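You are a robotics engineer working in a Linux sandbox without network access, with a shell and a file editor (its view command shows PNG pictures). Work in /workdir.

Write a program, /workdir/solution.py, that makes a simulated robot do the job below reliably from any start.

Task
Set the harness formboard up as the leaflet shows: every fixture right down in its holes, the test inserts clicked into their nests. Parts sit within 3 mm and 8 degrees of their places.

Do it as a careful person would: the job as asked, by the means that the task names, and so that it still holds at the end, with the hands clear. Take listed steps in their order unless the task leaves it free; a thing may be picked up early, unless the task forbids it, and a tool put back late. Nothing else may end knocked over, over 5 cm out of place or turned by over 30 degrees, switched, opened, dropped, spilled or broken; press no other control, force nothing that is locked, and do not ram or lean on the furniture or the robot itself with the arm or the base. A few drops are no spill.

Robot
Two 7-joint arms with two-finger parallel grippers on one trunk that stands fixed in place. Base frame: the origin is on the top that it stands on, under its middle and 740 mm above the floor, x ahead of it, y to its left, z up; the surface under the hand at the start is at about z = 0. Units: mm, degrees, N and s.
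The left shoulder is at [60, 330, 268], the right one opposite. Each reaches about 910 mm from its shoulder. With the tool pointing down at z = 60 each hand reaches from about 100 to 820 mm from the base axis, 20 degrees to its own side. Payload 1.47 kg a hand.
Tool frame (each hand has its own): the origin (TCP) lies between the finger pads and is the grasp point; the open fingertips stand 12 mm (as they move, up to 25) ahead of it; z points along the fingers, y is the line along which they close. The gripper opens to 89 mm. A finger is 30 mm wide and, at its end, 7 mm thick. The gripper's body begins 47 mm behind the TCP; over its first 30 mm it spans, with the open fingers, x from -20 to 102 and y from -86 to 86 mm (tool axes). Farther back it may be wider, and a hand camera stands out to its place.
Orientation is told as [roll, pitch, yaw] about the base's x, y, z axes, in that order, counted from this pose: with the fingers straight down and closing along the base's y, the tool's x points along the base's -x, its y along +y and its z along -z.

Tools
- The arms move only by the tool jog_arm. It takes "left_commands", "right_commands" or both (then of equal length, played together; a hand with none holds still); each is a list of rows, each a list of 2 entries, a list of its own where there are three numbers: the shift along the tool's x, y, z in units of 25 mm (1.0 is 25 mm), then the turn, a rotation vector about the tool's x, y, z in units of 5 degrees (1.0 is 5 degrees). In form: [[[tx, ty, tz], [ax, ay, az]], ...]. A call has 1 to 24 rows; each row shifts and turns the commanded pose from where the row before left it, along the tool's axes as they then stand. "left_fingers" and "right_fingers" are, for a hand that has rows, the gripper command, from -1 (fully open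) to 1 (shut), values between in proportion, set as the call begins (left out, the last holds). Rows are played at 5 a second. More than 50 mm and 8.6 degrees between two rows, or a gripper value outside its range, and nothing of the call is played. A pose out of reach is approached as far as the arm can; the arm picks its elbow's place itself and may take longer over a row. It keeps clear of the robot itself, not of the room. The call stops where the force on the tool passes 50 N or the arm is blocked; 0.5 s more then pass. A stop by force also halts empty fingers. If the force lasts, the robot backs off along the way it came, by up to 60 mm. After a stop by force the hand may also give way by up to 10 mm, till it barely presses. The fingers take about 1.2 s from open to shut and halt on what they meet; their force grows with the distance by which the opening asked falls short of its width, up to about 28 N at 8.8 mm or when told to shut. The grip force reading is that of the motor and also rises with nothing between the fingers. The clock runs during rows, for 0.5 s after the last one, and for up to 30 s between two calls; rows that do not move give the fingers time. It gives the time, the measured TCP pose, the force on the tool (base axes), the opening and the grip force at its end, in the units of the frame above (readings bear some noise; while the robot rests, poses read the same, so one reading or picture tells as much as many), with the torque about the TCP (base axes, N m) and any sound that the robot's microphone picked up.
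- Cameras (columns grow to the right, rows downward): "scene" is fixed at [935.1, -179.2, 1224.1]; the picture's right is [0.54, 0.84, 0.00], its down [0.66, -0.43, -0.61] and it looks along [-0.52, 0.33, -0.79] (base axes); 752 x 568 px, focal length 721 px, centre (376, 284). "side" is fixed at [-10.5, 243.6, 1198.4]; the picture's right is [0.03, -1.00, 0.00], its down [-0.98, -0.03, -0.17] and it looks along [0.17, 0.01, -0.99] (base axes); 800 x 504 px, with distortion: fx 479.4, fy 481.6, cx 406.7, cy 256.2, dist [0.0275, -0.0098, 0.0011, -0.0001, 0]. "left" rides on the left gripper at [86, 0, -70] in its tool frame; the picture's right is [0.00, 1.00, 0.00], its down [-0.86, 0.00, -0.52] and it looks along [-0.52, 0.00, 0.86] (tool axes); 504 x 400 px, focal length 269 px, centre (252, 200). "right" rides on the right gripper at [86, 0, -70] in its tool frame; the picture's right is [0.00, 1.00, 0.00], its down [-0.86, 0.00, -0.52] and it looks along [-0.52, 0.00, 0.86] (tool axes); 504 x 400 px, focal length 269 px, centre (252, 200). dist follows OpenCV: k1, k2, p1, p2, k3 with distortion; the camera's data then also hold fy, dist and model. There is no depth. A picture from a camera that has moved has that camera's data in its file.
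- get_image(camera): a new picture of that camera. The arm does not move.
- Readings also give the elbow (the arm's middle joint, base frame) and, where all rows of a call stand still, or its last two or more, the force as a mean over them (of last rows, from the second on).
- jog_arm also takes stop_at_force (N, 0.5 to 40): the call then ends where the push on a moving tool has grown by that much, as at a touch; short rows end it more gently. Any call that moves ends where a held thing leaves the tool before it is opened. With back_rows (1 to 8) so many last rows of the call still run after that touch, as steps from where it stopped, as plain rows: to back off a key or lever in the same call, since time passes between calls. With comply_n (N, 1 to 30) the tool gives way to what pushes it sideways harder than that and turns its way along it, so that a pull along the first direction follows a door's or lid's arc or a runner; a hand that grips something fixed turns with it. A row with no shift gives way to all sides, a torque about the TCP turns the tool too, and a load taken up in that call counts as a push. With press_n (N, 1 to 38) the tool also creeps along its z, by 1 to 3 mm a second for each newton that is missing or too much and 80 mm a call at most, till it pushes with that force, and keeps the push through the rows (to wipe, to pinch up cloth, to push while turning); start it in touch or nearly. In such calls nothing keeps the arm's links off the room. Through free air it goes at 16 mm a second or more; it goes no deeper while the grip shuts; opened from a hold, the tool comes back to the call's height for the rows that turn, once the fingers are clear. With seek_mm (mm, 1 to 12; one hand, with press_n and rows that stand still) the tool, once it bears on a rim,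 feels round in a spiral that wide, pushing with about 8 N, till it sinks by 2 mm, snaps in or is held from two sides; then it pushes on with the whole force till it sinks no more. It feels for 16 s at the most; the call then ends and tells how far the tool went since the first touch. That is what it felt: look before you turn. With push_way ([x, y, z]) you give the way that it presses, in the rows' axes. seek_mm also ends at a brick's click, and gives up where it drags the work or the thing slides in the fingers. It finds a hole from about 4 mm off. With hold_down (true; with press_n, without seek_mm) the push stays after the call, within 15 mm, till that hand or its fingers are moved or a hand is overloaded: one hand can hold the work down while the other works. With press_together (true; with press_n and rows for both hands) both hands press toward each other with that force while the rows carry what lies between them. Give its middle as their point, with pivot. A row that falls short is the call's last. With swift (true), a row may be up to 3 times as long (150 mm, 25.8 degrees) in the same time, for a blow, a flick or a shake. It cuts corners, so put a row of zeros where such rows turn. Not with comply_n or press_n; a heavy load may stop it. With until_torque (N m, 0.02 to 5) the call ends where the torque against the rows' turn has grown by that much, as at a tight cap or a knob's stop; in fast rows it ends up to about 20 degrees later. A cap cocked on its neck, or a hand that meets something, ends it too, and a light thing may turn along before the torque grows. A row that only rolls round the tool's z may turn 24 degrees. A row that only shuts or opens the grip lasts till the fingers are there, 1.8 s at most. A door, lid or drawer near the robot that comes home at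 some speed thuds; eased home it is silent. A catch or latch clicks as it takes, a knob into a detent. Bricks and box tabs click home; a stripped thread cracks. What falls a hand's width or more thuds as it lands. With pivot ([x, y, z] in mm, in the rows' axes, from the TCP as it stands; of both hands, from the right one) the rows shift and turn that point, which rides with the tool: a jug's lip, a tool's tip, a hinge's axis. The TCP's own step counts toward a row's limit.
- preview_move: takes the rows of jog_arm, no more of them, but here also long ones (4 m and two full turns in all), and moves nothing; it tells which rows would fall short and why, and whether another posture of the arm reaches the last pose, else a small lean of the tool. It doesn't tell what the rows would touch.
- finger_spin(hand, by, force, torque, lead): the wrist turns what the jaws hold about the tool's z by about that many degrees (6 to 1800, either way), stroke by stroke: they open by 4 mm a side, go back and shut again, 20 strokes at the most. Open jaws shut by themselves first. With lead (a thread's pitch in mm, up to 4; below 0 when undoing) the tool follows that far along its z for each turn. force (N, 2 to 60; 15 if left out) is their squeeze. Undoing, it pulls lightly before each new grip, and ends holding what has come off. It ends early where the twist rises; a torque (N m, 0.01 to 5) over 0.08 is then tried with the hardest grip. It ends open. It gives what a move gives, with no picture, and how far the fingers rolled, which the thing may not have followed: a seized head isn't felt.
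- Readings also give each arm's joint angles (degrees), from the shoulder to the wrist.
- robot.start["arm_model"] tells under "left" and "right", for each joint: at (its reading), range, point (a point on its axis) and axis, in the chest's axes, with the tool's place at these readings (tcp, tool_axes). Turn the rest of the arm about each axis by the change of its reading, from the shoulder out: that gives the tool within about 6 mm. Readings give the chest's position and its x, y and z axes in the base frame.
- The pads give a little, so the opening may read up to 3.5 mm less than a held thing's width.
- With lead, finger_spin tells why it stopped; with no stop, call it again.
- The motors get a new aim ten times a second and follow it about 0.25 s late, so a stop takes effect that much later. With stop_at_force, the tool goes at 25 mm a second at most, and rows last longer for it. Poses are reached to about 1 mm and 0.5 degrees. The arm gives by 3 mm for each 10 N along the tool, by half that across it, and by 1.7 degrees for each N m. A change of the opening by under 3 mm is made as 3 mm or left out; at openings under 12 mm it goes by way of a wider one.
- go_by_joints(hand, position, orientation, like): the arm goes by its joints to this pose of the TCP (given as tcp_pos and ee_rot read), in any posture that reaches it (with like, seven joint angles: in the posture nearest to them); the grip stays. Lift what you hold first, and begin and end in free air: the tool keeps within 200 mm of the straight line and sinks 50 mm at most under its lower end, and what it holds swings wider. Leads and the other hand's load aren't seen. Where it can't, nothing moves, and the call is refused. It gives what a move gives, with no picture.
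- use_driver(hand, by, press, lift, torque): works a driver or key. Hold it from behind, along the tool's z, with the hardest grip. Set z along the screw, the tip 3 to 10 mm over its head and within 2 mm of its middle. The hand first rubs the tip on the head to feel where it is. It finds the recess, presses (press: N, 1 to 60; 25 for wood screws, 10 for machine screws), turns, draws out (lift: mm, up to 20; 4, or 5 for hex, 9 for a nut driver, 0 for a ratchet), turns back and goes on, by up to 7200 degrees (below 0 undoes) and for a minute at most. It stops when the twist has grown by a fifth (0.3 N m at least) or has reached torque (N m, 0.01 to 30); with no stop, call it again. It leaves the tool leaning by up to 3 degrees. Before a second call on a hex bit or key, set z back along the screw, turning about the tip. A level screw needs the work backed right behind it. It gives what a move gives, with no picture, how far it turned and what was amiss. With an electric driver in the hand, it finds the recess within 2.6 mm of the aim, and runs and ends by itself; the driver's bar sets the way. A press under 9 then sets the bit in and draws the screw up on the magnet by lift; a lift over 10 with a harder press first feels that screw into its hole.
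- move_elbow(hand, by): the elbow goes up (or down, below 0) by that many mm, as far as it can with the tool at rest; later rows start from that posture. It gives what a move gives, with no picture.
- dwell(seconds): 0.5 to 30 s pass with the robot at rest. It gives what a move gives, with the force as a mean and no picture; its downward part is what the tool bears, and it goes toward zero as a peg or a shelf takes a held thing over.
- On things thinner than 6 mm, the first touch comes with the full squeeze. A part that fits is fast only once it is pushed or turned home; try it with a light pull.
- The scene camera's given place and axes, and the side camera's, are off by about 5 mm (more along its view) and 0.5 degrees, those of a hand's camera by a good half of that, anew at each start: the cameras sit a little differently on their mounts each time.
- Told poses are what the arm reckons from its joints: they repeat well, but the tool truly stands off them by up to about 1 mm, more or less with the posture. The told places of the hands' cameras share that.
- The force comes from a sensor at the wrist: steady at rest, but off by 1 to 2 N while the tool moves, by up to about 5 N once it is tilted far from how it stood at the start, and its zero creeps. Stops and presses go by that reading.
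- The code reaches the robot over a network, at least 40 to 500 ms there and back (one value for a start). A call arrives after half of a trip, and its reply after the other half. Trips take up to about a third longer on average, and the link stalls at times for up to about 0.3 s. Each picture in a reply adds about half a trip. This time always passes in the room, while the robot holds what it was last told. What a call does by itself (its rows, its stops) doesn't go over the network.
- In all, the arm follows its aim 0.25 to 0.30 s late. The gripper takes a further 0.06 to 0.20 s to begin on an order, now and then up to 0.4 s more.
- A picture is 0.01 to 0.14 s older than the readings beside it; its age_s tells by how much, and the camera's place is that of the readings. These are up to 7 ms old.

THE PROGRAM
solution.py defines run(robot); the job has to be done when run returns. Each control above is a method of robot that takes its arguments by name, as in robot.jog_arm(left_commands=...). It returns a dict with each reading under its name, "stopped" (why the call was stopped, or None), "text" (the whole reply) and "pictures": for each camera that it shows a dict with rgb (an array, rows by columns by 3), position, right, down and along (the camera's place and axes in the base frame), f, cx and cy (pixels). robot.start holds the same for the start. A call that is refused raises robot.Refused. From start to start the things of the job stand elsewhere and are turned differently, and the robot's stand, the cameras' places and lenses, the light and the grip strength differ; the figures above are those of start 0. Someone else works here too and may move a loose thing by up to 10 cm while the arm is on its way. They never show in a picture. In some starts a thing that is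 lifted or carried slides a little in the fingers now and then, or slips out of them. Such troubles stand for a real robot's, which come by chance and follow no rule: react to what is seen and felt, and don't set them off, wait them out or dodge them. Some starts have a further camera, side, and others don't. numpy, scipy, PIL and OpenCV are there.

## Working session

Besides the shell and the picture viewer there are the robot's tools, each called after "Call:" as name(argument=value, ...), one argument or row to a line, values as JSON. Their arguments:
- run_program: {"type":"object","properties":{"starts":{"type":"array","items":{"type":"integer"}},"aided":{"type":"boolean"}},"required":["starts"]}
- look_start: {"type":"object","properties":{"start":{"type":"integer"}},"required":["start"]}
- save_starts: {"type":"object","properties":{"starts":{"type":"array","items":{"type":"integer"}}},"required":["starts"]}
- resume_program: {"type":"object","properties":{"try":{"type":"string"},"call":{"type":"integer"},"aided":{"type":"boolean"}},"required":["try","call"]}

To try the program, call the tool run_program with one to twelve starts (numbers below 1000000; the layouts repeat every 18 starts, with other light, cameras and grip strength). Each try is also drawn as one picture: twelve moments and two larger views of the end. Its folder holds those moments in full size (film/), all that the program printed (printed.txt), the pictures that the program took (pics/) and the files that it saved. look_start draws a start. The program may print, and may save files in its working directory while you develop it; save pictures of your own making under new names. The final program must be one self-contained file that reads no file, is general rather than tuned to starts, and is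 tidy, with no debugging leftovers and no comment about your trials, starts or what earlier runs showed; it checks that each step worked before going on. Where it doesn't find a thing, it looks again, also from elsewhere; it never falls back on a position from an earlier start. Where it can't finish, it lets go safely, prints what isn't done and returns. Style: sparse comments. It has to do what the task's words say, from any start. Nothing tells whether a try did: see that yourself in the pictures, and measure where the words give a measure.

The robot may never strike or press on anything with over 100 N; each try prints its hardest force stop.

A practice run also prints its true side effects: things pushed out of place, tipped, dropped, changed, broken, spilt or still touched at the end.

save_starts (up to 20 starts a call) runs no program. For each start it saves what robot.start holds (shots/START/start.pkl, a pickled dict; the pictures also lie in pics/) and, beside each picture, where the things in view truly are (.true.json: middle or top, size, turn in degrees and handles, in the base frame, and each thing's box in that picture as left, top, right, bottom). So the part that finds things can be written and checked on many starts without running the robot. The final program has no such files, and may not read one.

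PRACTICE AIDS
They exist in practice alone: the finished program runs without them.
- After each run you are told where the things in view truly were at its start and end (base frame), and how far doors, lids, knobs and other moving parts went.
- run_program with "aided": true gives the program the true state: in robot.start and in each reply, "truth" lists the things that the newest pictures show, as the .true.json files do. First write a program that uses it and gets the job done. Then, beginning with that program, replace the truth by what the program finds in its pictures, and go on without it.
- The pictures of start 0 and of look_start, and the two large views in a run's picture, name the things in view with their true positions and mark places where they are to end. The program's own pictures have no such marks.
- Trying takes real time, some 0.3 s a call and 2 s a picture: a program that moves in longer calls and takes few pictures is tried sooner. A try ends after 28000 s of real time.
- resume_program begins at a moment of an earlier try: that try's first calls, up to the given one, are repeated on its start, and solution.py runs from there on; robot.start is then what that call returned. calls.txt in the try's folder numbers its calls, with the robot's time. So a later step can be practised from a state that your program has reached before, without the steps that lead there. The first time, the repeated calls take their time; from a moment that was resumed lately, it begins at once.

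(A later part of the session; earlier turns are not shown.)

```bash
cd /workdir; mkdir -p dev/src; cat > dev/src/a_geom.py <<'E'
"""Sets up the harness formboard: nests, inserts, posts, sleeves, orange forks, blue forks."""
import itertools

import cv2
import numpy as np
from scipy import ndimage
from scipy.optimize import least_squares
from scipy.spatial import ConvexHull
from scipy.spatial.transform import Rotation

# ---------------------------------------------------------------- geometry (mm, degrees)

X, Y, Z = np.eye(3)
DOWN = np.diag([-1.0, 1.0, -1.0])
HANDS = ("left", "right")


def unit(v):
    v = np.asarray(v, float)
    return v / np.maximum(np.linalg.norm(v, axis=-1, keepdims=True), 1e-9)


def rot(axis, angle=1.0):
    return Rotation.from_rotvec(np.asarray(axis, float) * angle, degrees=True).as_matrix()


def rotvec(R):
    return Rotation.from_matrix(R).as_rotvec(degrees=True)


def pose(p=(0, 0, 0), R=None):
    T = np.eye(4)
    T[:3, 3] = p
    if R is not None:
        T[:3, :3] = R
    return T


def inv(T):
    return pose(-T[:3, 3] @ T[:3, :3], T[:3, :3].T)


def apply(T, points):
    return np.asarray(points, float) @ T[:3, :3].T + T[:3, 3]


def shifted(T, by):
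    return pose(T[:3, 3] + by, T[:3, :3])


def gap(A, B):
    """Distance and angle between two poses."""
    return np.linalg.norm(A[:3, 3] - B[:3, 3]), np.linalg.norm(rotvec(A[:3, :3].T @ B[:3, :3]))


def blend(A, B, s):
    turn = rotvec(A[:3, :3].T @ B[:3, :3])
    return pose(A[:3, 3] + s * (B[:3, 3] - A[:3, 3]), A[:3, :3] @ rot(turn, s))


def align(a, b):
    """The shortest rotation that takes direction a to b."""
    axis = np.cross(a, b)
    if np.linalg.norm(axis) < 1e-8:
        axis = np.cross(a, [0.31, 0.53, 0.79])
    return rot(unit(axis), angle_between(a, b))


def angle_between(a, b):
    return np.degrees(np.arccos(np.clip(unit(a) @ unit(b), -1, 1)))


def grid(*axes):
    return np.array(list(itertools.product(*axes)), float)
E
cat > dev/src/d_kin.py <<'E'


# ---------------------------------------------------------------- arm kinematics

class Kinematics:
    """Batched forward and inverse kinematics from the robot's own arm model."""

    def __init__(self, model, chest):
        self.at = np.array(model["at"], float)
        self.low, self.high = np.array(model["range"], float).T
        self.points = apply(chest, model["point"])
        self.axes = unit(np.array(model["axis"]) @ chest[:3, :3].T)
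        tool = Rotation.from_matrix(np.array(model["tool_axes"]).T).as_matrix()
        self.tool = chest @ pose(model["tcp"], tool)
        self.cross = np.array([np.cross(np.eye(3), a) for a in self.axes])
        self.shoulder = self.points[0]
        self.sense = np.sign(self.axes[0, 2])

    def forward(self, q):
        """Tool poses, joint points and joint axes for rows of joint angles."""
        a = np.radians(np.atleast_2d(q) - self.at)
        R, p = np.tile(np.eye(3), (len(a), 1, 1)), np.zeros((len(a), 3))
        points, axes = [], []
        for j, K in enumerate(self.cross):
            points.append(R @ self.points[j] + p)
            axes.append(R @ self.axes[j])
            R = R @ (np.eye(3) + np.sin(a[:, j, None, None]) * K + (1 - np.cos(a[:, j, None, None])) * (K @ K))
            p = points[-1] - R @ self.points[j]
        T = np.tile(np.eye(4), (len(a), 1, 1))
        T[:, :3, :3], T[:, :3, 3] = R, p
        return T @ self.tool, np.stack(points, 1), np.stack(axes, 1)

    def solve(self, targets, q, rest=None, rounds=40, margin=7):
        """Joint angles near the seeds q, drawn toward rest, and whether they reach the targets."""
        q = np.array(q, float)
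        rest = q.copy() if rest is None else rest
        low, high = self.low + margin, self.high - margin
        for i in range(rounds + 1):
            T, points, axes = self.forward(q)
            shift = targets[:, :3, 3] - T[:, :3, 3]
            turn = Rotation.from_matrix(targets[:, :3, :3] @ T[:, :3, :3].transpose(0, 2, 1)).as_rotvec()
            if i == rounds:
                return q, (np.linalg.norm(shift, axis=1) < 1.5) & (np.linalg.norm(turn, axis=1) < 0.01)
            J = np.concatenate([np.cross(axes, T[:, None, :3, 3] - points) / 300, axes], 2).transpose(0, 2, 1)
            error = np.c_[shift / 300, turn]
            pull = np.radians(rest - q) * [0, 0, 0.4, 0, 0, 0, 0] * (i < rounds - 8)
            free = np.ones_like(q)
            for _ in range(2):
                Jf = J * free[:, None]
                want = error - np.einsum("nij,nj->ni", Jf, pull)
                gain = np.linalg.solve(Jf @ Jf.transpose(0, 2, 1) + 2e-3 * np.eye(6), want[..., None])[..., 0]
                step = np.degrees(np.einsum("nij,ni->nj", Jf, gain) + pull * free)
                free = free * ~(((q <= low) & (step < 0)) | ((q >= high) & (step > 0)))
            step *= np.minimum(1, 20 / np.maximum(np.abs(step).max(1, keepdims=True), 1e-9))
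            q = np.clip(q + step, low, high)

    def postures(self, targets, swivel=0.0):
        """An elbow-up posture for each target pose, and whether it reaches."""
        wrist = targets[:, :3, 3] - 250 * targets[:, :3, 2] - self.shoulder
        reach = np.hypot(wrist[:, 0], wrist[:, 1])
        q = np.zeros((len(targets), 7))
        q[:, 0] = (self.sense * np.degrees(np.arctan2(wrist[:, 1], wrist[:, 0])) - swivel + 180) % 360 - 180
        for j, values in ((1, (-55, -25, 5, 50)), (3, (165, 145, 115, 45)), (5, (70, 62, 60, 85))):
            q[:, j] = np.interp(reach, (150, 300, 480, 700), values)
        q[:, 2] = swivel
        T, _, axes = self.forward(q)
        x, want = T[:, :3, 0], targets[:, :3, 0]
        q[:, 6] = np.degrees(np.arctan2(np.sum(np.cross(x, want) * axes[:, 6], 1), np.sum(x * want, 1)))
        q, ok = self.solve(targets, np.clip(q, self.low + 8, self.high - 8))
        again = ~ok & (np.abs(q[:, 6]) > 160)
        if again.any():
            seed = q[again]
            seed[:, 6] *= -1
            q[again], ok[again] = self.solve(targets[again], seed)
        return q, ok
E
cat > /tmp/k.py <<'E'
exec(open('dev/src/a_geom.py').read()); exec(open('dev/src/d_kin.py').read())
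import pickle,time
np.set_printoptions(suppress=True,precision=1,linewidth=150)
s=pickle.load(open('shots/0/start.pkl','rb'))
ch=pose(s['chest position'],np.array(s['chest axes']).T)
K={h:Kinematics(s['arm_model'][h],ch) for h in HANDS}
T,p,a=K['right'].forward([-26.9, 99.7, 123.9, 129.2, -75.0, 121.9, -76.5]); print(T,p)
T,p,a=K['left'].forward([5.6, -40.6, 4.5, 148.5, 51.0, 71.8, 82.1]); print(T,p)
for h in HANDS:
  for pitch in (0,45):
    Ts=np.array([pose([60+r,330 if h=='left' else -330,50],rot(Z,y)@rot(Y,pitch)@DOWN) for r in range(100,900,100) for y in range(-180,180,30)])
    t=time.time(); q,ok=K[h].postures(Ts); print(h,pitch,time.time()-t); print(ok.reshape(8,-1)*1) if h=='left' else 0
    if pitch==0: print(q[6::12])
E
python3 /tmp/k.py
```

```text
[[[ -1.   -0.   -0.  329.6]
  [ -0.    1.    0.  -60.5]
  [  0.    0.   -1.  200.2]
  [  0.    0.    0.    1. ]]] [[[  59.9 -330.3  267.9]
  [  59.9 -330.3  267.9]
  [ 317.5 -461.   218.5]
  [ 341.6 -424.5  247.3]
  [ 348.5 -135.3  446.6]
  [ 348.5 -135.3  446.6]
  [ 330.1  -61.1  350. ]]]
[[[  0.    1.    0.  330.4]
  [  0.7  -0.   -0.7 118.4]
  [ -0.7   0.   -0.7 312.1]
  [  0.    0.    0.    1. ]]] [[[  59.9  329.7  267.9]
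  [  59.9  329.7  267.9]
  [-129.9  348.3  490.4]
  [ -90.7  340.3  524.5]
  [ 254.9  287.1  492.5]
  [ 254.9  287.1  492.5]
  [ 330.3  225.1  417.3]]]
left 0 0.03985929489135742
[[0 0 0 0 0 0 0 0 0 0 0 0]
 [0 0 0 0 0 0 0 0 0 0 0 0]
 [1 1 1 1 1 1 1 1 1 1 1 1]
 [1 1 1 1 1 1 1 1 1 1 1 1]
 [1 1 1 1 1 1 1 1 1 1 1 1]
 [1 1 1 1 1 1 1 1 1 1 1 1]
 [1 1 1 1 1 1 1 1 1 1 1 1]
 [0 0 0 0 0 0 0 0 0 0 0 0]]
[[ -60.  -109.    73.8  174.    68.3  116.3  123.1]
 [ -58.3 -109.    83.8  174.    85.6  109.7  127.9]
 [ -34.6  -12.9   38.2  162.8   16.8   28.4  168. ]
 [  53.8   10.7  -52.3  143.    16.3   31.5  168. ]
 [  26.3   23.7  -27.   121.    16.9   38.8  168. ]
 [  19.3   39.7  -23.4   94.6   19.4   49.7  168. ]
 [  15.3   64.5  -32.6   53.1   31.2   69.6  168. ]
 [  -4.    80.5   20.1   19.8  -20.3   77.9 -168. ]]
left 45 0.040505170822143555
[[0 0 0 1 1 1 1 1 1 1 0 0]
 [0 1 0 1 1 1 1 1 1 1 0 1]
 [0 1 1 1 1 1 1 1 1 1 1 1]
 [1 1 1 1 1 1 1 1 1 1 1 1]
 [1 1 1 1 1 1 1 1 1 1 1 1]
 [1 1 1 1 1 0 0 0 1 1 1 1]
 [1 1 1 1 0 0 0 0 0 1 1 1]
 [1 1 0 0 0 0 0 0 0 0 0 1]]
right 0 0.039098501205444336
[[  60.  -109.   -73.9  174.   -68.3  116.3 -123.1]
 [  58.3 -109.   -83.8  174.   -85.7  109.7 -128. ]
 [  34.6  -12.9  -38.3  162.8  -16.8   28.4 -168. ]
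 [ -53.8   10.6   52.3  143.   -16.3   31.5 -168. ]
 [ -26.3   23.7   27.   121.   -16.9   38.8 -168. ]
 [ -19.3   39.7   23.4   94.6  -19.4   49.7 -168. ]
 [ -15.3   64.4   32.5   53.1  -31.2   69.5 -168. ]
 [   7.5   84.5  -52.9   17.9   53.2   82.8  168. ]]
right 45 0.040175676345825195
```

```bash
cd /workdir; cat > dev/x1.py <<'E'
def run(robot):
    import pickle
    np.set_printoptions(suppress=True,precision=1,linewidth=150)
    s=robot.start; ch=pose(s['chest position'],np.array(s['chest axes']).T)
    K=Kinematics(s['arm_model']['left'],ch)
    def P(o): return pose(o['left_tcp_pos'],Rotation.from_euler('xyz',o['left_ee_rot'],degrees=True).as_matrix()@DOWN)
    def go(T,q=None):
        k={} if q is None else {'like':[float(a) for a in q]}
        return robot.go_by_joints(hand='left',position=T[:3,3].tolist(),orientation=Rotation.from_matrix(T[:3,:3]@DOWN).as_euler('xyz',degrees=True).tolist(),**k)
    H=pose([300,600,200],rot(Z,180)@DOWN); qh=K.postures(H[None])[0][0]
    o=go(H,qh); print(qh,o['left_joint angles'],o['left_tcp_pos'],o['left_ee_rot'],o['t'])
    # small steps
    for d in ([0,0,0],[0,0,0],[.5,0,0],[.5,0,0],[0,0,0],[-.5,0,0],[0,.3,0],[0,.3,0],[0,.3,0],[0,0,1],[0,0,1],[0,0,-2],[0,0,20],[0,0,0],[0,0,0],[0,0,-20],[30,0,0],[0,0,0]):
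        o=robot.jog_arm(left_commands=[[[a/25 for a in d],[0,0,0]]]); print(d,o['left_tcp_pos'],o['left_ee_rot'],o['t'])
    o=robot.dwell(seconds=1); print(o['left_tcp_pos'],o['left_ee_rot'],o['t'])
    o=go(H,qh); log=[]
    az=rot(Z,45)
    for r in (230,200,170,140,110,85):
        for lean in (0,20,40):
            for yaw in (180,90,0):
                T=pose(K.shoulder*[1,1,0]+az@[r,0,55],az@rot(Y,lean)@rot(Z,yaw)@DOWN)
                D=inv(P(o))@T
                pv=robot.preview_move(left_commands=[[(D[:3,3]/25).tolist(),(rotvec(D[:3,:3])/5).tolist()]])['text']
                q,ok=K.postures(T[None])
                print(r,lean,yaw,'mine',ok[0],q[0],'|',pv[17:])
                if yaw!=180: continue
                try:
                    o=go(T,q[0] if ok[0] else None); print('     went',o['left_joint angles'],np.round(gap(P(o),T),1),o['stopped'],o['t']); log.append(o['left_joint angles'])
                    o=go(H,qh)
                except robot.Refused as e: print('     refused',e)
E
cat dev/src/a_geom.py dev/src/d_kin.py dev/x1.py > solution.py
```

```text
(no output)
```

Call:
run_program(
  starts=[4],
)

```text
start 4: the program ran to its end; ended at 87 s after 107 calls; force stops 0; side effects: none; picture: runs/006_start4/film.png
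truly, at the start (base frame, mm): orange routing fork middle [113.0, 165.0, 8.0], turned 179.0 degrees; orange routing fork middle [452.0, 198.0, 32.0], turned -174.0 degrees; blue routing fork middle [121.0, -166.0, 32.0], turned -100.0 degrees; blue routing fork middle [66.0, 224.0, 32.0], turned -141.0 degrees; blue routing fork middle [305.0, 253.0, 32.0], turned -77.0 degrees; blue routing fork middle [32.0, -127.0, 32.0], turned -159.0 degrees; corner post middle [514.0, 169.0, 29.0], turned 172.0 degrees; corner sleeve middle [378.0, -675.0, 29.0], turned 88.0 degrees; corner post middle [366.0, 17.0, 29.0], turned -100.0 degrees; corner sleeve middle [97.0, -646.0, 13.0], turned 56.0 degrees; red connector nest middle [300.0, -575.0, 20.0], turned -90.0 degrees; green connector nest middle [57.0, -480.0, 16.0], turned 91.0 degrees; yellow connector nest middle [245.0, -575.0, 20.0], turned -90.0 degrees; test insert middle [266.0, -691.0, 27.0], turned -71.0 degrees; test insert middle [126.0, -692.0, 11.0], turned -5.0 degrees; test insert middle [258.0, -632.0, 27.0], turned -81.0 degrees
truly, at the end (base frame, mm): orange routing fork middle [113.0, 165.0, 8.0], turned 179.0 degrees; orange routing fork middle [452.0, 198.0, 32.0], turned -174.0 degrees; blue routing fork middle [121.0, -166.0, 32.0], turned -100.0 degrees; blue routing fork middle [66.0, 224.0, 32.0], turned -141.0 degrees; blue routing fork middle [305.0, 253.0, 32.0], turned -77.0 degrees; blue routing fork middle [32.0, -127.0, 32.0], turned -159.0 degrees; corner post middle [514.0, 169.0, 29.0], turned 172.0 degrees; corner sleeve middle [378.0, -675.0, 29.0], turned 88.0 degrees; corner post middle [366.0, 17.0, 29.0], turned -100.0 degrees; corner sleeve middle [97.0, -646.0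, 13.0], turned 56.0 degrees; red connector nest middle [300.0, -575.0, 20.0], turned -90.0 degrees; green connector nest middle [57.0, -480.0, 16.0], turned 91.0 degrees; yellow connector nest middle [245.0, -575.0, 20.0], turned -90.0 degrees; test insert middle [266.0, -691.0, 27.0], turned -71.0 degrees; test insert middle [126.0, -692.0, 11.0], turned -5.0 degrees; test insert middle [258.0, -632.0, 27.0], turned -81.0 degrees
re; it does with the tool turned by [-21.0, 21.0, 0.0] degrees about the base axes)
110 40 0 mine True [-91.  -18.   50.1 165.6  13.2  67.8 168. ] | each
85 0 180 mine False [  15.6 -109.   -69.2  174.   -62.9  117.3   57.9] | all short: row 1 (row 1: joint 2, 4 at its end (1 is at the shoulder); short by 74.0 mm and 10.0 degrees; no clear posture reaches the last pose from here)
     refused it found no way there; nothing moved
85 0 90 mine False [  15.5 -109.   -69.2  174.   -62.9  117.3  -32.1] | all short: row 1 (row 1: the arm would meet the robot's body; short by 85.0 mm and 12.0 degrees; no clear posture reaches the last pose from here)
85 0 0 mine False [-105.5 -109.    69.3  174.    63.   117.3  122. ] | all short: row 1 (row 1: the arm would meet the robot's body; short by 78.0 mm and 33.0 degrees; no clear posture reaches the last pose from here)
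85 20 180 mine False [  11.5 -109.   -82.1  174.   -64.3  122.7   59.1] | all short: row 1 (row 1: the arm would meet the robot's body; short by 34.0 mm and 5.0 degrees; no clear posture reaches the last pose from here; it does with the tool turned by [-29.0, 1.0, 7.0] degrees about the base axes)
     refused it found no way there; nothing moved
85 20 90 mine False [  11.5 -109.   -82.1  174.   -64.3  122.7  -31. ] | all short: row 1 (row 1: the arm would meet the robot's body; short by 59.0 mm and 9.0 degrees; no clear posture reaches the last pose from here)
85 20 0 mine False [-101.5 -109.    82.1  174.    64.4  122.7  120.9] | all short: row 1 (row 1: the arm would meet the robot's body; short by 60.0 mm and 26.0 degrees; no clear posture reaches the last pose from here)
85 40 180 mine True [-45.  -17.7   0.  170.7   0.   66.9  -0. ] | all short: row 1 (row 1: the arm would meet the robot's body; short by 10.0 mm and 2.0 degrees; no clear posture reaches the last pose from here; it does with the tool turned by [-8.0, -8.0, 10.0] degrees about the base axes)
     refused it found no way there; nothing moved
85 40 90 mine True [-45.  -17.7   0.  170.7  -0.   66.9 -90. ] | all short: row 1 (row 1: the arm would meet the robot's body; short by 45.0 mm and 9.0 degrees; no clear posture reaches the last pose from here)
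85 40 0 mine True [-80.3 -22.   40.4 170.4  13.6  68.4 168. ] | all short: row 1 (row 1: the arm would meet the robot's body; short by 22.0 mm and 10.0 degrees; no clear posture reaches the last pose from here; it does with the tool turned by [-13.0, 2.0, 7.0] degrees about the base axes)
```

```bash
cd /workdir; cut -c1-260 runs/006_start4/printed.txt | sed 's/  */ /g; s/would fall short//; s/degrees/deg/; s/the last pose//'
```

```text
[-48.3 -19.1 0. 141.1 0. 58.1 -48.3] [-46.4, -19.0, -1.8, 140.9, -0.8, 58.3, -47.5] [300.3, 599.7, 199.7] [0.1, -0.2, -179.9] 3.3
[0, 0, 0] [300.3, 599.7, 199.6] [0.1, -0.2, -179.9] 4.8
[0, 0, 0] [300.3, 599.7, 199.6] [0.1, -0.2, -179.9] 5.6
[0.5, 0, 0] [300.3, 599.7, 199.6] [0.1, -0.2, -179.9] 6.3
[0.5, 0, 0] [301.1, 600.3, 199.8] [0.1, -0.2, -179.9] 7.1
[0, 0, 0] [301.1, 600.4, 199.8] [0.1, -0.2, -179.9] 7.9
[-0.5, 0, 0] [301.1, 600.4, 199.8] [0.1, -0.2, -179.9] 8.6
[0, 0.3, 0] [300.2, 599.6, 199.7] [0.1, -0.2, -179.9] 9.4
[0, 0.3, 0] [300.3, 599.6, 199.7] [0.1, -0.2, -179.9] 10.2
[0, 0.3, 0] [300.8, 598.9, 199.5] [0.1, -0.2, -179.9] 10.9
[0, 0, 1] [301.0, 599.0, 198.6] [0.1, -0.2, -179.9] 11.7
[0, 0, 1] [301.0, 599.0, 198.6] [0.1, -0.2, -179.9] 12.5
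[0, 0, -2] [301.0, 598.8, 199.7] [0.1, -0.2, -179.9] 13.2
[0, 0, 20] [300.5, 598.3, 179.4] [0.1, 0.0, -179.9] 14.2
[0, 0, 0] [300.6, 598.4, 179.9] [0.0, 0.0, -179.9] 14.9
[0, 0, 0] [300.6, 598.4, 179.9] [0.0, 0.0, -179.9] 15.7
[0, 0, -20] [300.1, 599.4, 200.1] [0.0, 0.0, -179.9] 16.5
[30, 0, 0] [330.7, 598.9, 199.9] [0.0, -0.1, -179.9] 17.2
[0, 0, 0] [330.3, 598.7, 199.6] [0.0, 0.0, -179.9] 18.0
[330.3, 598.7, 199.6] [0.0, 0.0, -179.9] 19.5
230 0 180 mine True [-10.1 -36.1 -47.7 174. -42.3 40.4 28. ] | each
 went [-8.7, -37.0, -49.6, 173.9, -44.2, 41.1, 29.3] [0.7 0.1] None 22.9
230 0 90 mine True [-10.2 -36.1 -47.6 174. -42.2 40.3 -62.1] | each
230 0 0 mine True [-79.6 -35.9 47.4 174. 42. 40.2 152.2] | each
230 20 180 mine True [-45. -10.3 0. 159.1 0. 51.2 -0. ] | each
 went [-45.8, -10.6, 0.9, 159.4, 0.0, 51.0, 0.1] [0.6 0.3] None 27.0
230 20 90 mine True [-45. -10.3 0. 159.1 0. 51.2 -90. ] | each
230 20 0 mine True [-93.3 -15.6 50.9 158.7 15. 52.7 168. ] | each
230 40 180 mine True [-45. 7.9 0. 142.2 0. 69.9 -0. ] | each
 went [-46.1, 7.8, 1.0, 142.2, -0.1, 70.0, 0.0] [0.6 0.1] None 30.6
230 40 90 mine True [-45. 7.9 0. 142.2 -0. 69.9 -90. ] | each
230 40 0 mine True [-142.8 -109. 84.5 133.3 62.3 128.9 112.6] | each
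200 0 180 mine True [ 13.5 -109. -82.1 174. -84.1 109.8 52.2] | each
 went [11.8, -102.8, -81.0, 174.6, -82.2, 103.6, 51.2] [0.8 0.1] None 35.1
200 0 90 mine False [ 13.6 -109. -82.3 174. -84.4 110.8 -37.7] | each
200 0 0 mine False [-103.6 -109. 82.4 174. 84.4 110.8 127.7] | each
200 20 180 mine True [-45. -16.5 0. 164.8 0. 51.6 -0. ] | each
 went [-44.2, -16.6, -0.8, 165.0, -0.3, 51.5, 0.4] [0.7 0.1] None 39.9
200 20 90 mine True [-45. -16.4 0. 164.8 0. 51.6 -90. ] | each
200 20 0 mine True [-79.7 -20.2 38.1 164.4 15.2 53.1 168. ] | each
200 40 180 mine True [-45. 3.3 0. 148.3 0. 68.4 -0. ] | each
 went [-47.1, 3.3, 2.0, 148.4, 0.0, 68.3, 0.0] [0.5 0.2] None 43.5
200 40 90 mine True [-45. 3.3 0. 148.3 -0. 68.4 -90. ] | each
200 40 0 mine True [-136.4 -81.3 91.3 142.1 53.3 106.3 124.3] | each
170 0 180 mine False [ 13.9 -109. -79.4 174. -79.1 111.8 53.4] | each
 went [0.0, -103.4, -79.3, 181.2, -79.3, 103.2, 46.1] [0.7 0.3] None 47.9
170 0 90 mine False [ 13.8 -109. -79.4 174. -79.1 111.8 -36.6] | each
170 0 0 mine False [-103.8 -109. 79.5 174. 79.2 111.8 126.6] | all short: row 1 (row 1: the arm would meet the robot's body; short by 15.0 mm and 8.0 deg; no clear posture reaches  from here; it does with the tool turned by [-15.0, 0.
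170 20 180 mine True [-45. -23.5 0. 170.5 0. 53.1 0. ] | each
 went [-46.4, -23.8, 1.5, 170.7, 0.7, 52.9, -0.6] [0.4 0.2] None 53.9
170 20 90 mine True [-45. -23.5 0. 170.5 0. 53.1 -90. ] | each
170 20 0 mine True [-70.7 -26.3 30.1 170.1 15.6 54.6 168. ] | each
170 40 180 mine True [-45. -1.4 0. 154.3 0. 67.2 -0. ] | each
 went [-47.1, -1.3, 2.0, 154.2, 0.1, 67.1, -0.4] [0.9 0.3] None 59.0
170 40 90 mine True [-45. -1.4 0. 154.3 -0. 67.2 -90. ] | each
170 40 0 mine True [-128.3 -13.7 85.6 154. 12.7 68.6 168. ] | each
140 0 180 mine False [ 14.3 -109. -76.4 174. -73.9 113.8 54.8] | all short: row 1 (row 1: joint 4 at its end (1 is at the shoulder); short by 28.0 mm and 5.0 deg; another posture of the arm reaches )
 went [38.0, -41.9, -59.4, 172.0, 127.6, -46.2, -106.7] [0.4 0.2] None 65.7
 refused it found no way there; nothing moved
140 0 90 mine False [ 14.3 -109. -76.4 174. -73.9 113.8 -35.2] | all short: row 1 (row 1: the arm would meet the robot's body; short by 0.0 mm and 31.0 deg; no clear posture reaches  from here; it does with the tool turned by [-11.0, 1
140 0 0 mine False [-104.3 -109. 76.4 174. 73.9 113.8 125.2] | all short: row 1 (row 1: the arm would meet the robot's body; short by 0.0 mm and 116.0 deg; no clear posture reaches  from here; it does with the tool turned by [-30.0, 0
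140 20 180 mine True [ -6.6 -41.9 -49.4 174. -33. 63.8 25.2] | each
 went [-8.7, -41.1, -47.2, 174.4, -31.5, 62.9, 23.9] [0.3 0.3] None 70.0
140 20 90 mine True [ -6.1 -42.4 -50.1 174. -33.7 64.1 -64.4] | each
140 20 0 mine True [-85.4 -44. 52.3 174. 35.6 65.2 152.8] | all short: row 1 (row 1: the arm would meet the robot's body; short by 5.0 mm and 2.0 deg; no clear posture reaches  from here; it does with the tool turned by [-15.0, 0.0, 4.0] 
140 40 180 mine True [-45. -6.6 0. 160.2 0. 66.4 -0. ] | each
 went [-48.1, -6.5, 3.4, 160.1, 0.3, 66.4, -0.3] [0.3 0.3] None 74.1
140 40 90 mine True [-45. -6.6 0. 160.2 -0. 66.4 -90. ] | each
140 40 0 mine True [-107.9 -14.9 66.1 159.8 12.9 67.9 168. ] | each
110 0 180 mine False [ 14.9 -109. -72.8 174. -68.2 115.7 56.4] | all short: row 1 (row 1: joint 2, 4 at its end (1 is at the shoulder); short by 51.0 mm and 7.0 deg; no clear posture reaches  from here; it does with the tool turned by
 refused it found no way there; nothing moved
110 0 90 mine False [ 14.9 -109. -72.8 174. -68.2 115.7 -33.6] | all short: row 1 (row 1: the arm would meet the robot's body; short by 58.0 mm and 9.0 deg; no clear posture reaches  from here)
110 0 0 mine False [-104.9 -109. 72.9 174. 68.2 115.7 123.5] | all short: row 1 (row 1: the arm would meet the robot's body; short by 62.0 mm and 29.0 deg; no clear posture reaches  from here)
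110 20 180 mine True [ 11.4 -102.6 -81.1 174. -65.6 115.5 56. ] | each
 went [10.1, -96.4, -79.3, 174.6, -63.9, 109.8, 53.6] [0.4 0.2] None 79.1
110 20 90 mine True [ 11.4 -102.5 -81.1 174. -65.6 115.5 -34.1] | all short: row 1 (row 1: the arm would meet the robot's body; short by 32.0 mm and 5.0 deg; no clear posture reaches  from here)
110 20 0 mine True [-101.4 -102.6 81.2 174. 65.7 115.5 124. ] | all short: row 1 (row 1: the arm would meet the robot's body; short by 39.0 mm and 18.0 deg; no clear posture reaches  from here; it does with the tool turned by [-29.0, 1
110 40 180 mine True [-45. -12.3 0. 166. 0. 66.3 -0. ] | each
 went [-48.7, -12.5, 3.7, 166.2, 0.6, 66.3, -0.9] [1.2 0.1] None 84.5
110 40 90 mine True [-45. -12.3 0. 166. -0. 66.3 -90. ] | all short: row 1 (row 1: the arm would meet the robot's body; short by 21.0 mm and 4.0 deg; no clear posture reaches  from here; it does with the tool turned by [-21.0, 21.0, 0.
110 40 0 mine True [-91. -18. 50.1 165.6 13.2 67.8 168. ] | each
85 0 180 mine False [ 15.6 -109. -69.2 174. -62.9 117.3 57.9] | all short: row 1 (row 1: joint 2, 4 at its end (1 is at the shoulder); short by 74.0 mm and 10.0 deg; no clear posture reaches  from here)
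 refused it found no way there; nothing moved
85 0 90 mine False [ 15.5 -109. -69.2 174. -62.9 117.3 -32.1] | all short: row 1 (row 1: the arm would meet the robot's body; short by 85.0 mm and 12.0 deg; no clear posture reaches  from here)
85 0 0 mine False [-105.5 -109. 69.3 174. 63. 117.3 122. ] | all short: row 1 (row 1: the arm would meet the robot's body; short by 78.0 mm and 33.0 deg; no clear posture reaches  from here)
85 20 180 mine False [ 11.5 -109. -82.1 174. -64.3 122.7 59.1] | all short: row 1 (row 1: the arm would meet the robot's body; short by 34.0 mm and 5.0 deg; no clear posture reaches  from here; it does with the tool turned by [-29.0, 
 refused it found no way there; nothing moved
85 20 90 mine False [ 11.5 -109. -82.1 174. -64.3 122.7 -31. ] | all short: row 1 (row 1: the arm would meet the robot's body; short by 59.0 mm and 9.0 deg; no clear posture reaches  from here)
85 20 0 mine False [-101.5 -109. 82.1 174. 64.4 122.7 120.9] | all short: row 1 (row 1: the arm would meet the robot's body; short by 60.0 mm and 26.0 deg; no clear posture reaches  from here)
85 40 180 mine True [-45. -17.7 0. 170.7 0. 66.9 -0. ] | all short: row 1 (row 1: the arm would meet the robot's body; short by 10.0 mm and 2.0 deg; no clear posture reaches  from here; it does with the tool turned by [-8.0, -8.0, 10.
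 refused it found no way there; nothing moved
85 40 90 mine True [-45. -17.7 0. 170.7 -0. 66.9 -90. ] | all short: row 1 (row 1: the arm would meet the robot's body; short by 45.0 mm and 9.0 deg; no clear posture reaches  from here)
85 40 0 mine True [-80.3 -22. 40.4 170.4 13.6 68.4 168. ] | all short: row 1 (row 1: the arm would meet the robot's body; short by 22.0 mm and 10.0 deg; no clear posture reaches  from here; it does with the tool turned by [-13.0, 2.0, 7.0]
```

```bash
cd /workdir
cat > dev/x2.py <<'E'
import pickle
np.set_printoptions(suppress=True,precision=1,linewidth=150)
class XX:
    def __init__(s,robot):
        s.r=robot; s.o=dict(robot.start); o=s.o
        ch=pose(o['chest position'],np.array(o['chest axes']).T)
        am=o.get('arm_model') or pickle.load(open('/workdir/shots/0/start.pkl','rb'))['arm_model']
        s.K={h:Kinematics(am[h],ch) for h in HANDS}
    def T(s,h): return pose(s.o[h+'_tcp_pos'],Rotation.from_euler('xyz',s.o[h+'_ee_rot'],degrees=True).as_matrix()@DOWN)
    def call(s,h,name,tag='',**k):
        o=getattr(s.r,name)(**k); s.o.update(o)
        extra={a:b for a,b in o.items() if not a.startswith(('left_','right_','chest','text','truth','pictures','t','stopped')) and 'allow' not in a}
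        if tag: print(tag,o[h+'_tcp_pos'],o[h+'_ee_rot'],'F',o[h+'_contact_force'],'M',o[h+'_wrist_torque'],'w',o[h+'_width'],o[h+'_grip_force'],'t',o['t'],o['stopped'] or '',extra or '')
        return o
    def go(s,h,T):
        q,ok=s.K[h].postures(T[None]); assert ok[0],T
        return s.call(h,'go_by_joints',hand=h,position=T[:3,3].tolist(),orientation=Rotation.from_matrix(T[:3,:3]@DOWN).as_euler('xyz',degrees=True).tolist(),like=q[0].tolist())
    def line(s,h,T,step=40,tag='',**k):
        A=s.T(h); d,a=gap(A,T); n=int(min(24,max(1,np.ceil(d/step),np.ceil(a/8))))
        P=[blend(A,T,i/n) for i in range(n+1)]; D=[inv(P[i])@P[i+1] for i in range(n)]
        return s.call(h,'jog_arm',tag,**{h+'_commands':[[(e[:3,3]/25).tolist(),(rotvec(e[:3,:3])/5).tolist()] for e in D]},**k)
    def settle(s,h,T):
        for i in range(5):
            s.line(h,T); e=s.T(h)[:3,3]-T[:3,3]
            if np.hypot(*e[:2])<0.35: break
        print('  settled',i,e)
    def still(s,h,n,tag='',**k): return s.call(h,'jog_arm',tag,**{h+'_commands':[[[0,0,0],[0,0,0]]]*n},**k)
    def grip(s,h,w,tag=''): return s.still(h,1,tag,**{h+'_fingers':float(np.clip(1-2*w/88.8,-1,1))})
    def pic(s,cam,name):
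        o=s.r.get_image(camera=cam); pickle.dump({**s.o,'pic':o['pictures'][cam],'truth':o.get('truth')},open(name+'.pkl','wb')); return o
    def near(s,cam,name,p):
        for t in s.pic(cam,name).get('truth',[]):
            if np.linalg.norm(np.array(t['centre'])[:2]-p[:2])<25: print('   TRUE',t['name'],t['centre'],t['yaw'],t['tilt'])
def G(p,yaw,pitch=0): return pose(p,rot(Z,yaw)@rot(Y,pitch)@DOWN)
def up(T,d): return shifted(T,[0,0,d])
E
cat > dev/x1.py <<'E'
def run(robot):
    x=XX(robot); h='right'
    x.go('left',G([300,600,250],180))
    def pick(T,w):
        x.go(h,up(T,110)); x.grip(h,w); x.line(h,up(T,30)); x.settle(h,up(T,4)); x.line(h,T,stop_at_force=10); x.grip(h,0,'grip'); x.line(h,up(T,20),3,'lift'); x.line(h,up(T,100))
    def probe(T,depth,offs,force=8):
        for off in offs:
            A=shifted(T,[off[0],off[1],0]); A[:3,:3]=rot(Z,off[2])@A[:3,:3]
            x.settle(h,up(A,depth+4)); x.line(h,up(A,-2),1.5,f'probe{off} want z {T[2,3]}',stop_at_force=force)
            x.line(h,up(x.T(h),depth+6),4)
    # yellow nest
    pick(G([245,-75,48],180),66)
    T=G([199.0,47.3,60],179.7); x.go(h,up(T,70)); x.line(h,up(T,18)); x.pic(h,'nestHover')
    probe(T,12,[(0,0,0),(1,0,0),(-1,0,0),(0,1,0),(0,-1,0),(1.8,0,0),(-1.8,0,0),(0,0,4),(0,0,-4)])
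    x.settle(h,shifted(T,[2.5,1,13])); x.still(h,2,'seek',press_n=15,seek_mm=5)
    x.grip(h,60,'open'); x.line(h,up(T,60)); x.near(h,'nestIn',T[:3,3])
    # insert
    c=np.array([345,-227,11.]); Tp=pose(c,np.c_[Z,np.cross(rot(Z,-102)@X,Z),rot(Z,-102)@X])
    g=pose([0,0,0],rot(Y,45)@rot(Z,180)@DOWN); g[:3,3]=np.array([2,0,8])-g[:3,2]*20
    pick(Tp@g,44); x.pic(h,'insHeld')
    Tg=pose([199.0,42.3,50],rot(Z,89.7))@g; print(Tg)
    x.go(h,up(Tg,100)); x.line(h,up(Tg,22)); x.pic(h,'insHover'); x.settle(h,up(Tg,18))
    x.line(h,up(Tg,-5),1.5,'ins',stop_at_force=8); x.near(h,'insIn',Tg[:3,3])
    x.still(h,2,'seek',press_n=8,seek_mm=4,push_way=(-x.T(h)[2,:3]).tolist()); x.near(h,'insIn2',Tg[:3,3])
    x.grip(h,40,'open'); x.line(h,up(Tg,80))
    T=G([199.0,42.3,25+74],180); x.go(h,up(T,50)); x.near(h,'insIn3',T[:3,3]); x.grip(h,0); x.line(h,up(T,6))
    x.line(h,up(T,-20),1.5,'touch',stop_at_force=4)
    for f in (5,10,20,30,38): x.still(h,5,f'press{f}',press_n=f)
    x.line(h,up(T,40)); x.grip(h,89); x.near(h,'insIn4',T[:3,3])
    x.go(h,G([300,-300,250],180))
    h='left'
    pick(G([367,510,66],180),30)
    T=G([329.0,157.4,66+16],180); x.go(h,up(T,70)); x.line(h,up(T,18)); x.pic(h,'postHover')
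    probe(T,12,[(0,0,0),(1,0,0),(-1,0,0),(0,1,0),(0,-1,0),(2,0,0),(-2,0,0)])
    x.settle(h,shifted(T,[2.5,1,13])); x.still(h,2,'seek',press_n=15,seek_mm=5)
    x.grip(h,30,'open'); x.line(h,up(T,60)); x.near(h,'postIn',T[:3,3])
    pick(G([513,686,40],14+90),40)
    T=G([276,375,56],90,-15); T=G([276,375,56],-90); x.go(h,up(T,70)); x.line(h,up(T,18)); x.pic(h,'forkHover')
    probe(T,12,[(0,0,0),(1,0,0),(-1,0,0),(0,1,0),(0,-1,0)])
    x.settle(h,shifted(T,[2.5,1,13])); x.still(h,2,'seek',press_n=15,seek_mm=5)
    x.grip(h,30,'open'); x.line(h,up(T,60)); x.near(h,'forkIn',T[:3,3])
E
cat dev/src/a_geom.py dev/src/d_kin.py dev/x2.py dev/x1.py > solution.py
```

```text
(no output)
```

Call:
run_program(
  starts=[0],
  aided=true,
)

```text
start 0: the program crashed; ended at 164 s after 108 calls; force stops 0; side effects: none; picture: runs/007_start0/film.png
truly, at the start (base frame, mm): orange routing fork middle [17.0, 569.0, 32.0], turned 115.0 degrees; orange routing fork middle [513.0, 686.0, 32.0], turned 14.0 degrees; blue routing fork middle [345.0, 742.0, 32.0], turned 178.0 degrees; blue routing fork middle [522.0, 528.0, 32.0], turned 164.0 degrees; blue routing fork middle [112.0, 655.0, 32.0], turned -179.0 degrees; blue routing fork middle [231.0, 788.0, 32.0], turned -168.0 degrees; corner post middle [367.0, 510.0, 29.0], turned 129.0 degrees; corner sleeve middle [431.0, -59.0, 13.0], turned 53.0 degrees; corner post middle [132.0, 768.0, 29.0], turned 127.0 degrees; corner sleeve middle [252.0, -152.0, 29.0], turned -58.0 degrees; red connector nest middle [300.0, -75.0, 20.0], turned -90.0 degrees; green connector nest middle [132.0, -127.0, 15.0], turned 86.0 degrees; yellow connector nest middle [245.0, -75.0, 20.0], turned -90.0 degrees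; test insert middle [345.0, -227.0, 11.0], turned 78.0 degrees; test insert middle [143.0, -229.0, 11.0], turned -178.0 degrees; test insert middle [213.0, -249.0, 11.0], turned -123.0 degrees
truly, at the end (base frame, mm): orange routing fork middle [17.0, 569.0, 32.0], turned 115.0 degrees; orange routing fork middle [513.0, 686.0, 32.0], turned 14.0 degrees; blue routing fork middle [345.0, 742.0, 32.0], turned 178.0 degrees; blue routing fork middle [522.0, 528.0, 32.0], turned 164.0 degrees; blue routing fork middle [112.0, 655.0, 32.0], turned -179.0 degrees; blue routing fork middle [231.0, 788.0, 32.0], turned -168.0 degrees; corner post middle [367.0, 510.0, 29.0], turned 129.0 degrees; corner sleeve middle [431.0, -59.0, 13.0], turned 53.0 degrees; corner post middle [132.0, 768.0, 29.0], turned 127.0 degrees; corner sleeve middle [252.0, -152.0, 29.0], turned -58.0 degrees; red connector nest middle [300.0, -75.0, 20.0], turned -90.0 degrees; green connector nest middle [132.0, -127.0, 15.0], turned 86.0 degrees; yellow connector nest middle [200.0, 47.0, 32.0], turned -91.0 degrees; test insert middle [200.0, 42.0, 53.0], turned 89.0 degrees; test insert middle [143.0, -229.0, 11.0], turned -178.0 degrees; test insert middle [213.0, -249.0, 11.0], turned -123.0 degrees
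49.5, 28.5] [0.0, 45.2, -102.3] F [-1.2, -0.8, 4.3] M [0.14, -0.03, -0.03] w 28.1 28.3 t 139.9  
lift [339.9, -248.3, 45.3] [-0.1, 45.1, -101.9] F [-1.0, -0.5, -0.8] M [0.1, -0.12, -0.09] w 28.1 27.9 t 142.2  
[[  0.    1.   -0.  199.1]
 [  0.7  -0.   -0.7  58.4]
 [ -0.7   0.   -0.7  72.1]
 [  0.    0.    0.    1. ]]
  settled 4 [ 0.2 -0.3 63.8]
ins [199.3, 58.1, 153.9] [0.1, -44.9, -90.5] F [0.0, 1.2, -0.6] M [-0.18, -0.01, -0.01] w 28.1 27.9 t 156.1  {'right hand out of reach, approached as far as the arm can': 'row 1 (row 1: the arm would meet the other arm; short by 4.0 mm and 0.0 degrees)'}
   TRUE yellow connector nest [200.0, 47.0, 32.0] -90.0 0
   TRUE test insert [199.0, 41.0, 131.0] 90.0 0
seek [198.8, 58.8, 124.8] [0.1, -44.9, -90.5] F [-0.3, 1.5, -0.8] M [-0.22, -0.04, 0.02] w 28.1 28.6 t 160.6 stopped in row 2 (left hand): the arm was blocked (arm near the other arm); the commanded pose is now the measured one {'right hand out of reach, approached as far as the arm can': "row 2 (row 2: the arm would meet the robot's body; short by 0.0 mm and 0.0 degrees)", 'stops so far': 1}
   TRUE yellow connector nest [200.0, 47.0, 32.0] -90.0 0
   TRUE test insert [199.0, 41.0, 102.0] 90.0 0
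open [198.9, 58.8, 124.9] [0.1, -44.9, -90.5] F [-0.2, 1.0, -0.5] M [-0.16, -0.03, 0.02] w 40.0 0.1 t 162.3  {'stops so far': 1}
Traceback (most recent call last):
  File "solution.py", line 210, in run
    T=G([199.0,42.3,25+74],180); x.go(h,up(T,50)); x.near(h,'insIn3',T[:3,3]); x.grip(h,0); x.line(h,up(T,6))
                                 ~~~~^^^^^^^^^^^^
  File "solution.py", line 166, in go
    return s.call(h,'go_by_joints',hand=h,position=T[:3,3].tolist(),orientation=Rotation.from_matrix(T[:3,:3]@DOWN).as_euler('xyz',degrees=True).tolist(),like=q[0].tolist())
           ~~~~~~^^^^^^^^^^^^^^^^^^^^^^^^^^^^^^^^^^^^^^^^^^^^^^^^^^^^^^^^^^^^^^^^^^^^^^^^^^^^^^^^^^^^^^^^^^^^^^^^^^^^^^^^^^^^^^^^^^^^^^^^^^^^^^^^^^^^^^^^^^^^^^^^^^^^^^^^^^^^
  File "solution.py", line 160, in call
    o=getattr(s.r,name)(**k); s.o.update(o)
Refused: it found no way there; nothing moved
```

```bash
cd /workdir; cut -c1-330 runs/007_start0/printed.txt | sed 's/  */ /g; s/, / /g' | head -70
```

```text
 settled 4 [ 0.2 0.4 -0.7]
grip [244.5 -75.4 48.6] [0.1 0.1 -179.9] F [0.0 0.4 0.1] M [-0.07 0.01 0.0] w 48.1 26.7 t 20.4 
lift [245.4 -74.4 68.0] [0.1 0.1 -179.9] F [0.0 0.1 -0.7] M [-0.02 0.0 -0.01] w 48.1 27.4 t 22.8 
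 settled 4 [0.8 0.3 0.1]
probe(0 0 0) want z 60.0 [199.4 47.2 60.4] [0.1 0.2 179.6] F [3.0 -2.2 3.9] M [-0.17 -0.03 0.05] w 48.1 27.3 t 37.9 
 settled 4 [0.5 0.1 0.4]
probe(1 0 0) want z 60.0 [199.9 47.3 60.4] [0.1 0.1 179.6] F [-0.3 0.2 0.1] M [-0.1 -0.06 0.01] w 48.1 27.0 t 49.0 stopped in row 13 (right hand): the force on the tool changed by as much as was asked; the commanded pose now lies on the row's line as far along as the tool got 
 settled 4 [0.2 0.2 0. ]
probe(-1 0 0) want z 60.0 [199.4 47.4 70.9] [0.0 0.0 179.6] F [0.4 -0.4 0.3] M [-0.04 -0.04 0.01] w 48.1 27.4 t 58.6 stopped in row 7 (right hand): the force on the tool changed by as much as was asked; the commanded pose now lies on the row's line as far along as the tool got 
 settled 4 [0.6 0.4 0.3]
probe(0 1 0) want z 60.0 [199.1 49.6 72.5] [0.0 0.0 -179.9] F [0.0 0.1 0.1] M [-0.03 0.0 0.01] w 48.1 27.7 t 68.0 stopped in row 7 (right hand): the force on the tool changed by as much as was asked; the commanded pose now lies on the row's line as far along as the tool got 
 settled 1 [0. 0.1 0.1]
probe(0 -1 0) want z 60.0 [199.4 46.6 60.4] [0.0 0.1 -179.9] F [0.3 -0.8 6.2] M [-0.1 -0.16 0.0] w 48.1 27.7 t 75.5 
 settled 0 [ 0.2 0. -0.2]
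probe(1.8 0 0) want z 60.0 [200.4 47.5 71.3] [-0.2 0.1 179.6] F [-0.7 -0.7 -0.2] M [0.0 -0.03 0.0] w 48.1 27.7 t 80.7 stopped in row 7 (right hand): the force on the tool changed by as much as was asked; the commanded pose now lies on the row's line as far along as the tool got 
 settled 4 [-0.6 0.3 0.6]
probe(-1.8 0 0) want z 60.0 [196.6 47.4 72.3] [0.1 -0.1 179.6] F [0.0 -0.4 0.1] M [0.03 -0.04 0.0] w 48.1 27.3 t 90.1 stopped in row 7 (right hand): the force on the tool changed by as much as was asked; the commanded pose now lies on the row's line as far along as the tool got 
 settled 4 [ 0.3 -0.4 0.2]
probe(0 0 4) want z 60.0 [199.7 47.3 71.3] [0.0 -0.2 -176.5] F [-0.2 -0.5 0.4] M [-0.04 -0.08 -0.04] w 48.1 27.1 t 99.8 stopped in row 8 (right hand): the force on the tool changed by as much as was asked; the commanded pose now lies on the row's line as far along as the tool got 
 settled 3 [-0.1 -0.3 0.2]
probe(0 0 -4) want z 60.0 [199.6 47.2 71.5] [0.0 0.4 175.5] F [-0.7 -0.4 0.6] M [-0.03 -0.1 0.03] w 48.1 27.2 t 108.3 stopped in row 8 (right hand): the force on the tool changed by as much as was asked; the commanded pose now lies on the row's line as far along as the tool got 
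 settled 4 [ 0.2 -0.9 -0.7]
seek [199.3 46.7 60.1] [-0.1 -0.1 179.7] F [-0.4 -0.6 1.0] M [-0.03 -0.08 -0.01] w 48.1 27.5 t 120.7 stopped in row 2 (right hand): it sank and bears again or is held from two sides; the commanded pose is now the measured one 
open [199.4 47.0 60.0] [-0.1 -0.1 179.7] F [-0.1 0.2 -0.2] M [-0.03 -0.02 0.0] w 60.0 0.0 t 122.2 
 TRUE yellow connector nest [200.0 47.0 32.0] -90.0 0
 settled 4 [ 0.5 -0.3 0.2]
grip [340.0 -249.5 28.5] [0.0 45.2 -102.3] F [-1.2 -0.8 4.3] M [0.14 -0.03 -0.03] w 28.1 28.3 t 139.9 
lift [339.9 -248.3 45.3] [-0.1 45.1 -101.9] F [-1.0 -0.5 -0.8] M [0.1 -0.12 -0.09] w 28.1 27.9 t 142.2 
[[ 0. 1. -0. 199.1]
 [ 0.7 -0. -0.7 58.4]
 [ -0.7 0. -0.7 72.1]
 [ 0. 0. 0. 1. ]]
 settled 4 [ 0.2 -0.3 63.8]
ins [199.3 58.1 153.9] [0.1 -44.9 -90.5] F [0.0 1.2 -0.6] M [-0.18 -0.01 -0.01] w 28.1 27.9 t 156.1 {'right hand out of reach approached as far as the arm can': 'row 1 (row 1: the arm would meet the other arm; short by 4.0 mm and 0.0 degrees)'}
 TRUE yellow connector nest [200.0 47.0 32.0] -90.0 0
 TRUE test insert [199.0 41.0 131.0] 90.0 0
seek [198.8 58.8 124.8] [0.1 -44.9 -90.5] F [-0.3 1.5 -0.8] M [-0.22 -0.04 0.02] w 28.1 28.6 t 160.6 stopped in row 2 (left hand): the arm was blocked (arm near the other arm); the commanded pose is now the measured one {'right hand out of reach approached as far as the arm can': "row 2 (row 2: the arm would meet the ro
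 TRUE yellow connector nest [200.0 47.0 32.0] -90.0 0
 TRUE test insert [199.0 41.0 102.0] 90.0 0
open [198.9 58.8 124.9] [0.1 -44.9 -90.5] F [-0.2 1.0 -0.5] M [-0.16 -0.03 0.02] w 40.0 0.1 t 162.3 {'stops so far': 1}
Traceback (most recent call last):
 File "solution.py" line 210 in run
 T=G([199.0,42.3,25+74],180); x.go(h,up(T,50)); x.near(h,'insIn3',T[:3,3]); x.grip(h,0); x.line(h,up(T,6))
 ~~~~^^^^^^^^^^^^
 File "solution.py" line 166 in go
 return s.call(h,'go_by_joints',hand=h,position=T[:3,3].tolist(),orientation=Rotation.from_matrix(T[:3,:3]@DOWN).as_euler('xyz',degrees=True).tolist(),like=q[0].tolist())
 ~~~~~~^^^^^^^^^^^^^^^^^^^^^^^^^^^^^^^^^^^^^^^^^^^^^^^^^^^^^^^^^^^^^^^^^^^^^^^^^^^^^^^^^^^^^^^^^^^^^^^^^^^^^^^^^^^^^^^^^^^^^^^^^^^^^^^^^^^^^^^^^^^^^^^^^^^^^^^^^^^^
 File "solution.py" line 160 in call
 o=getattr(s.r,name)(**k); s.o.update(o)
Refused: it found no way there; nothing moved
```

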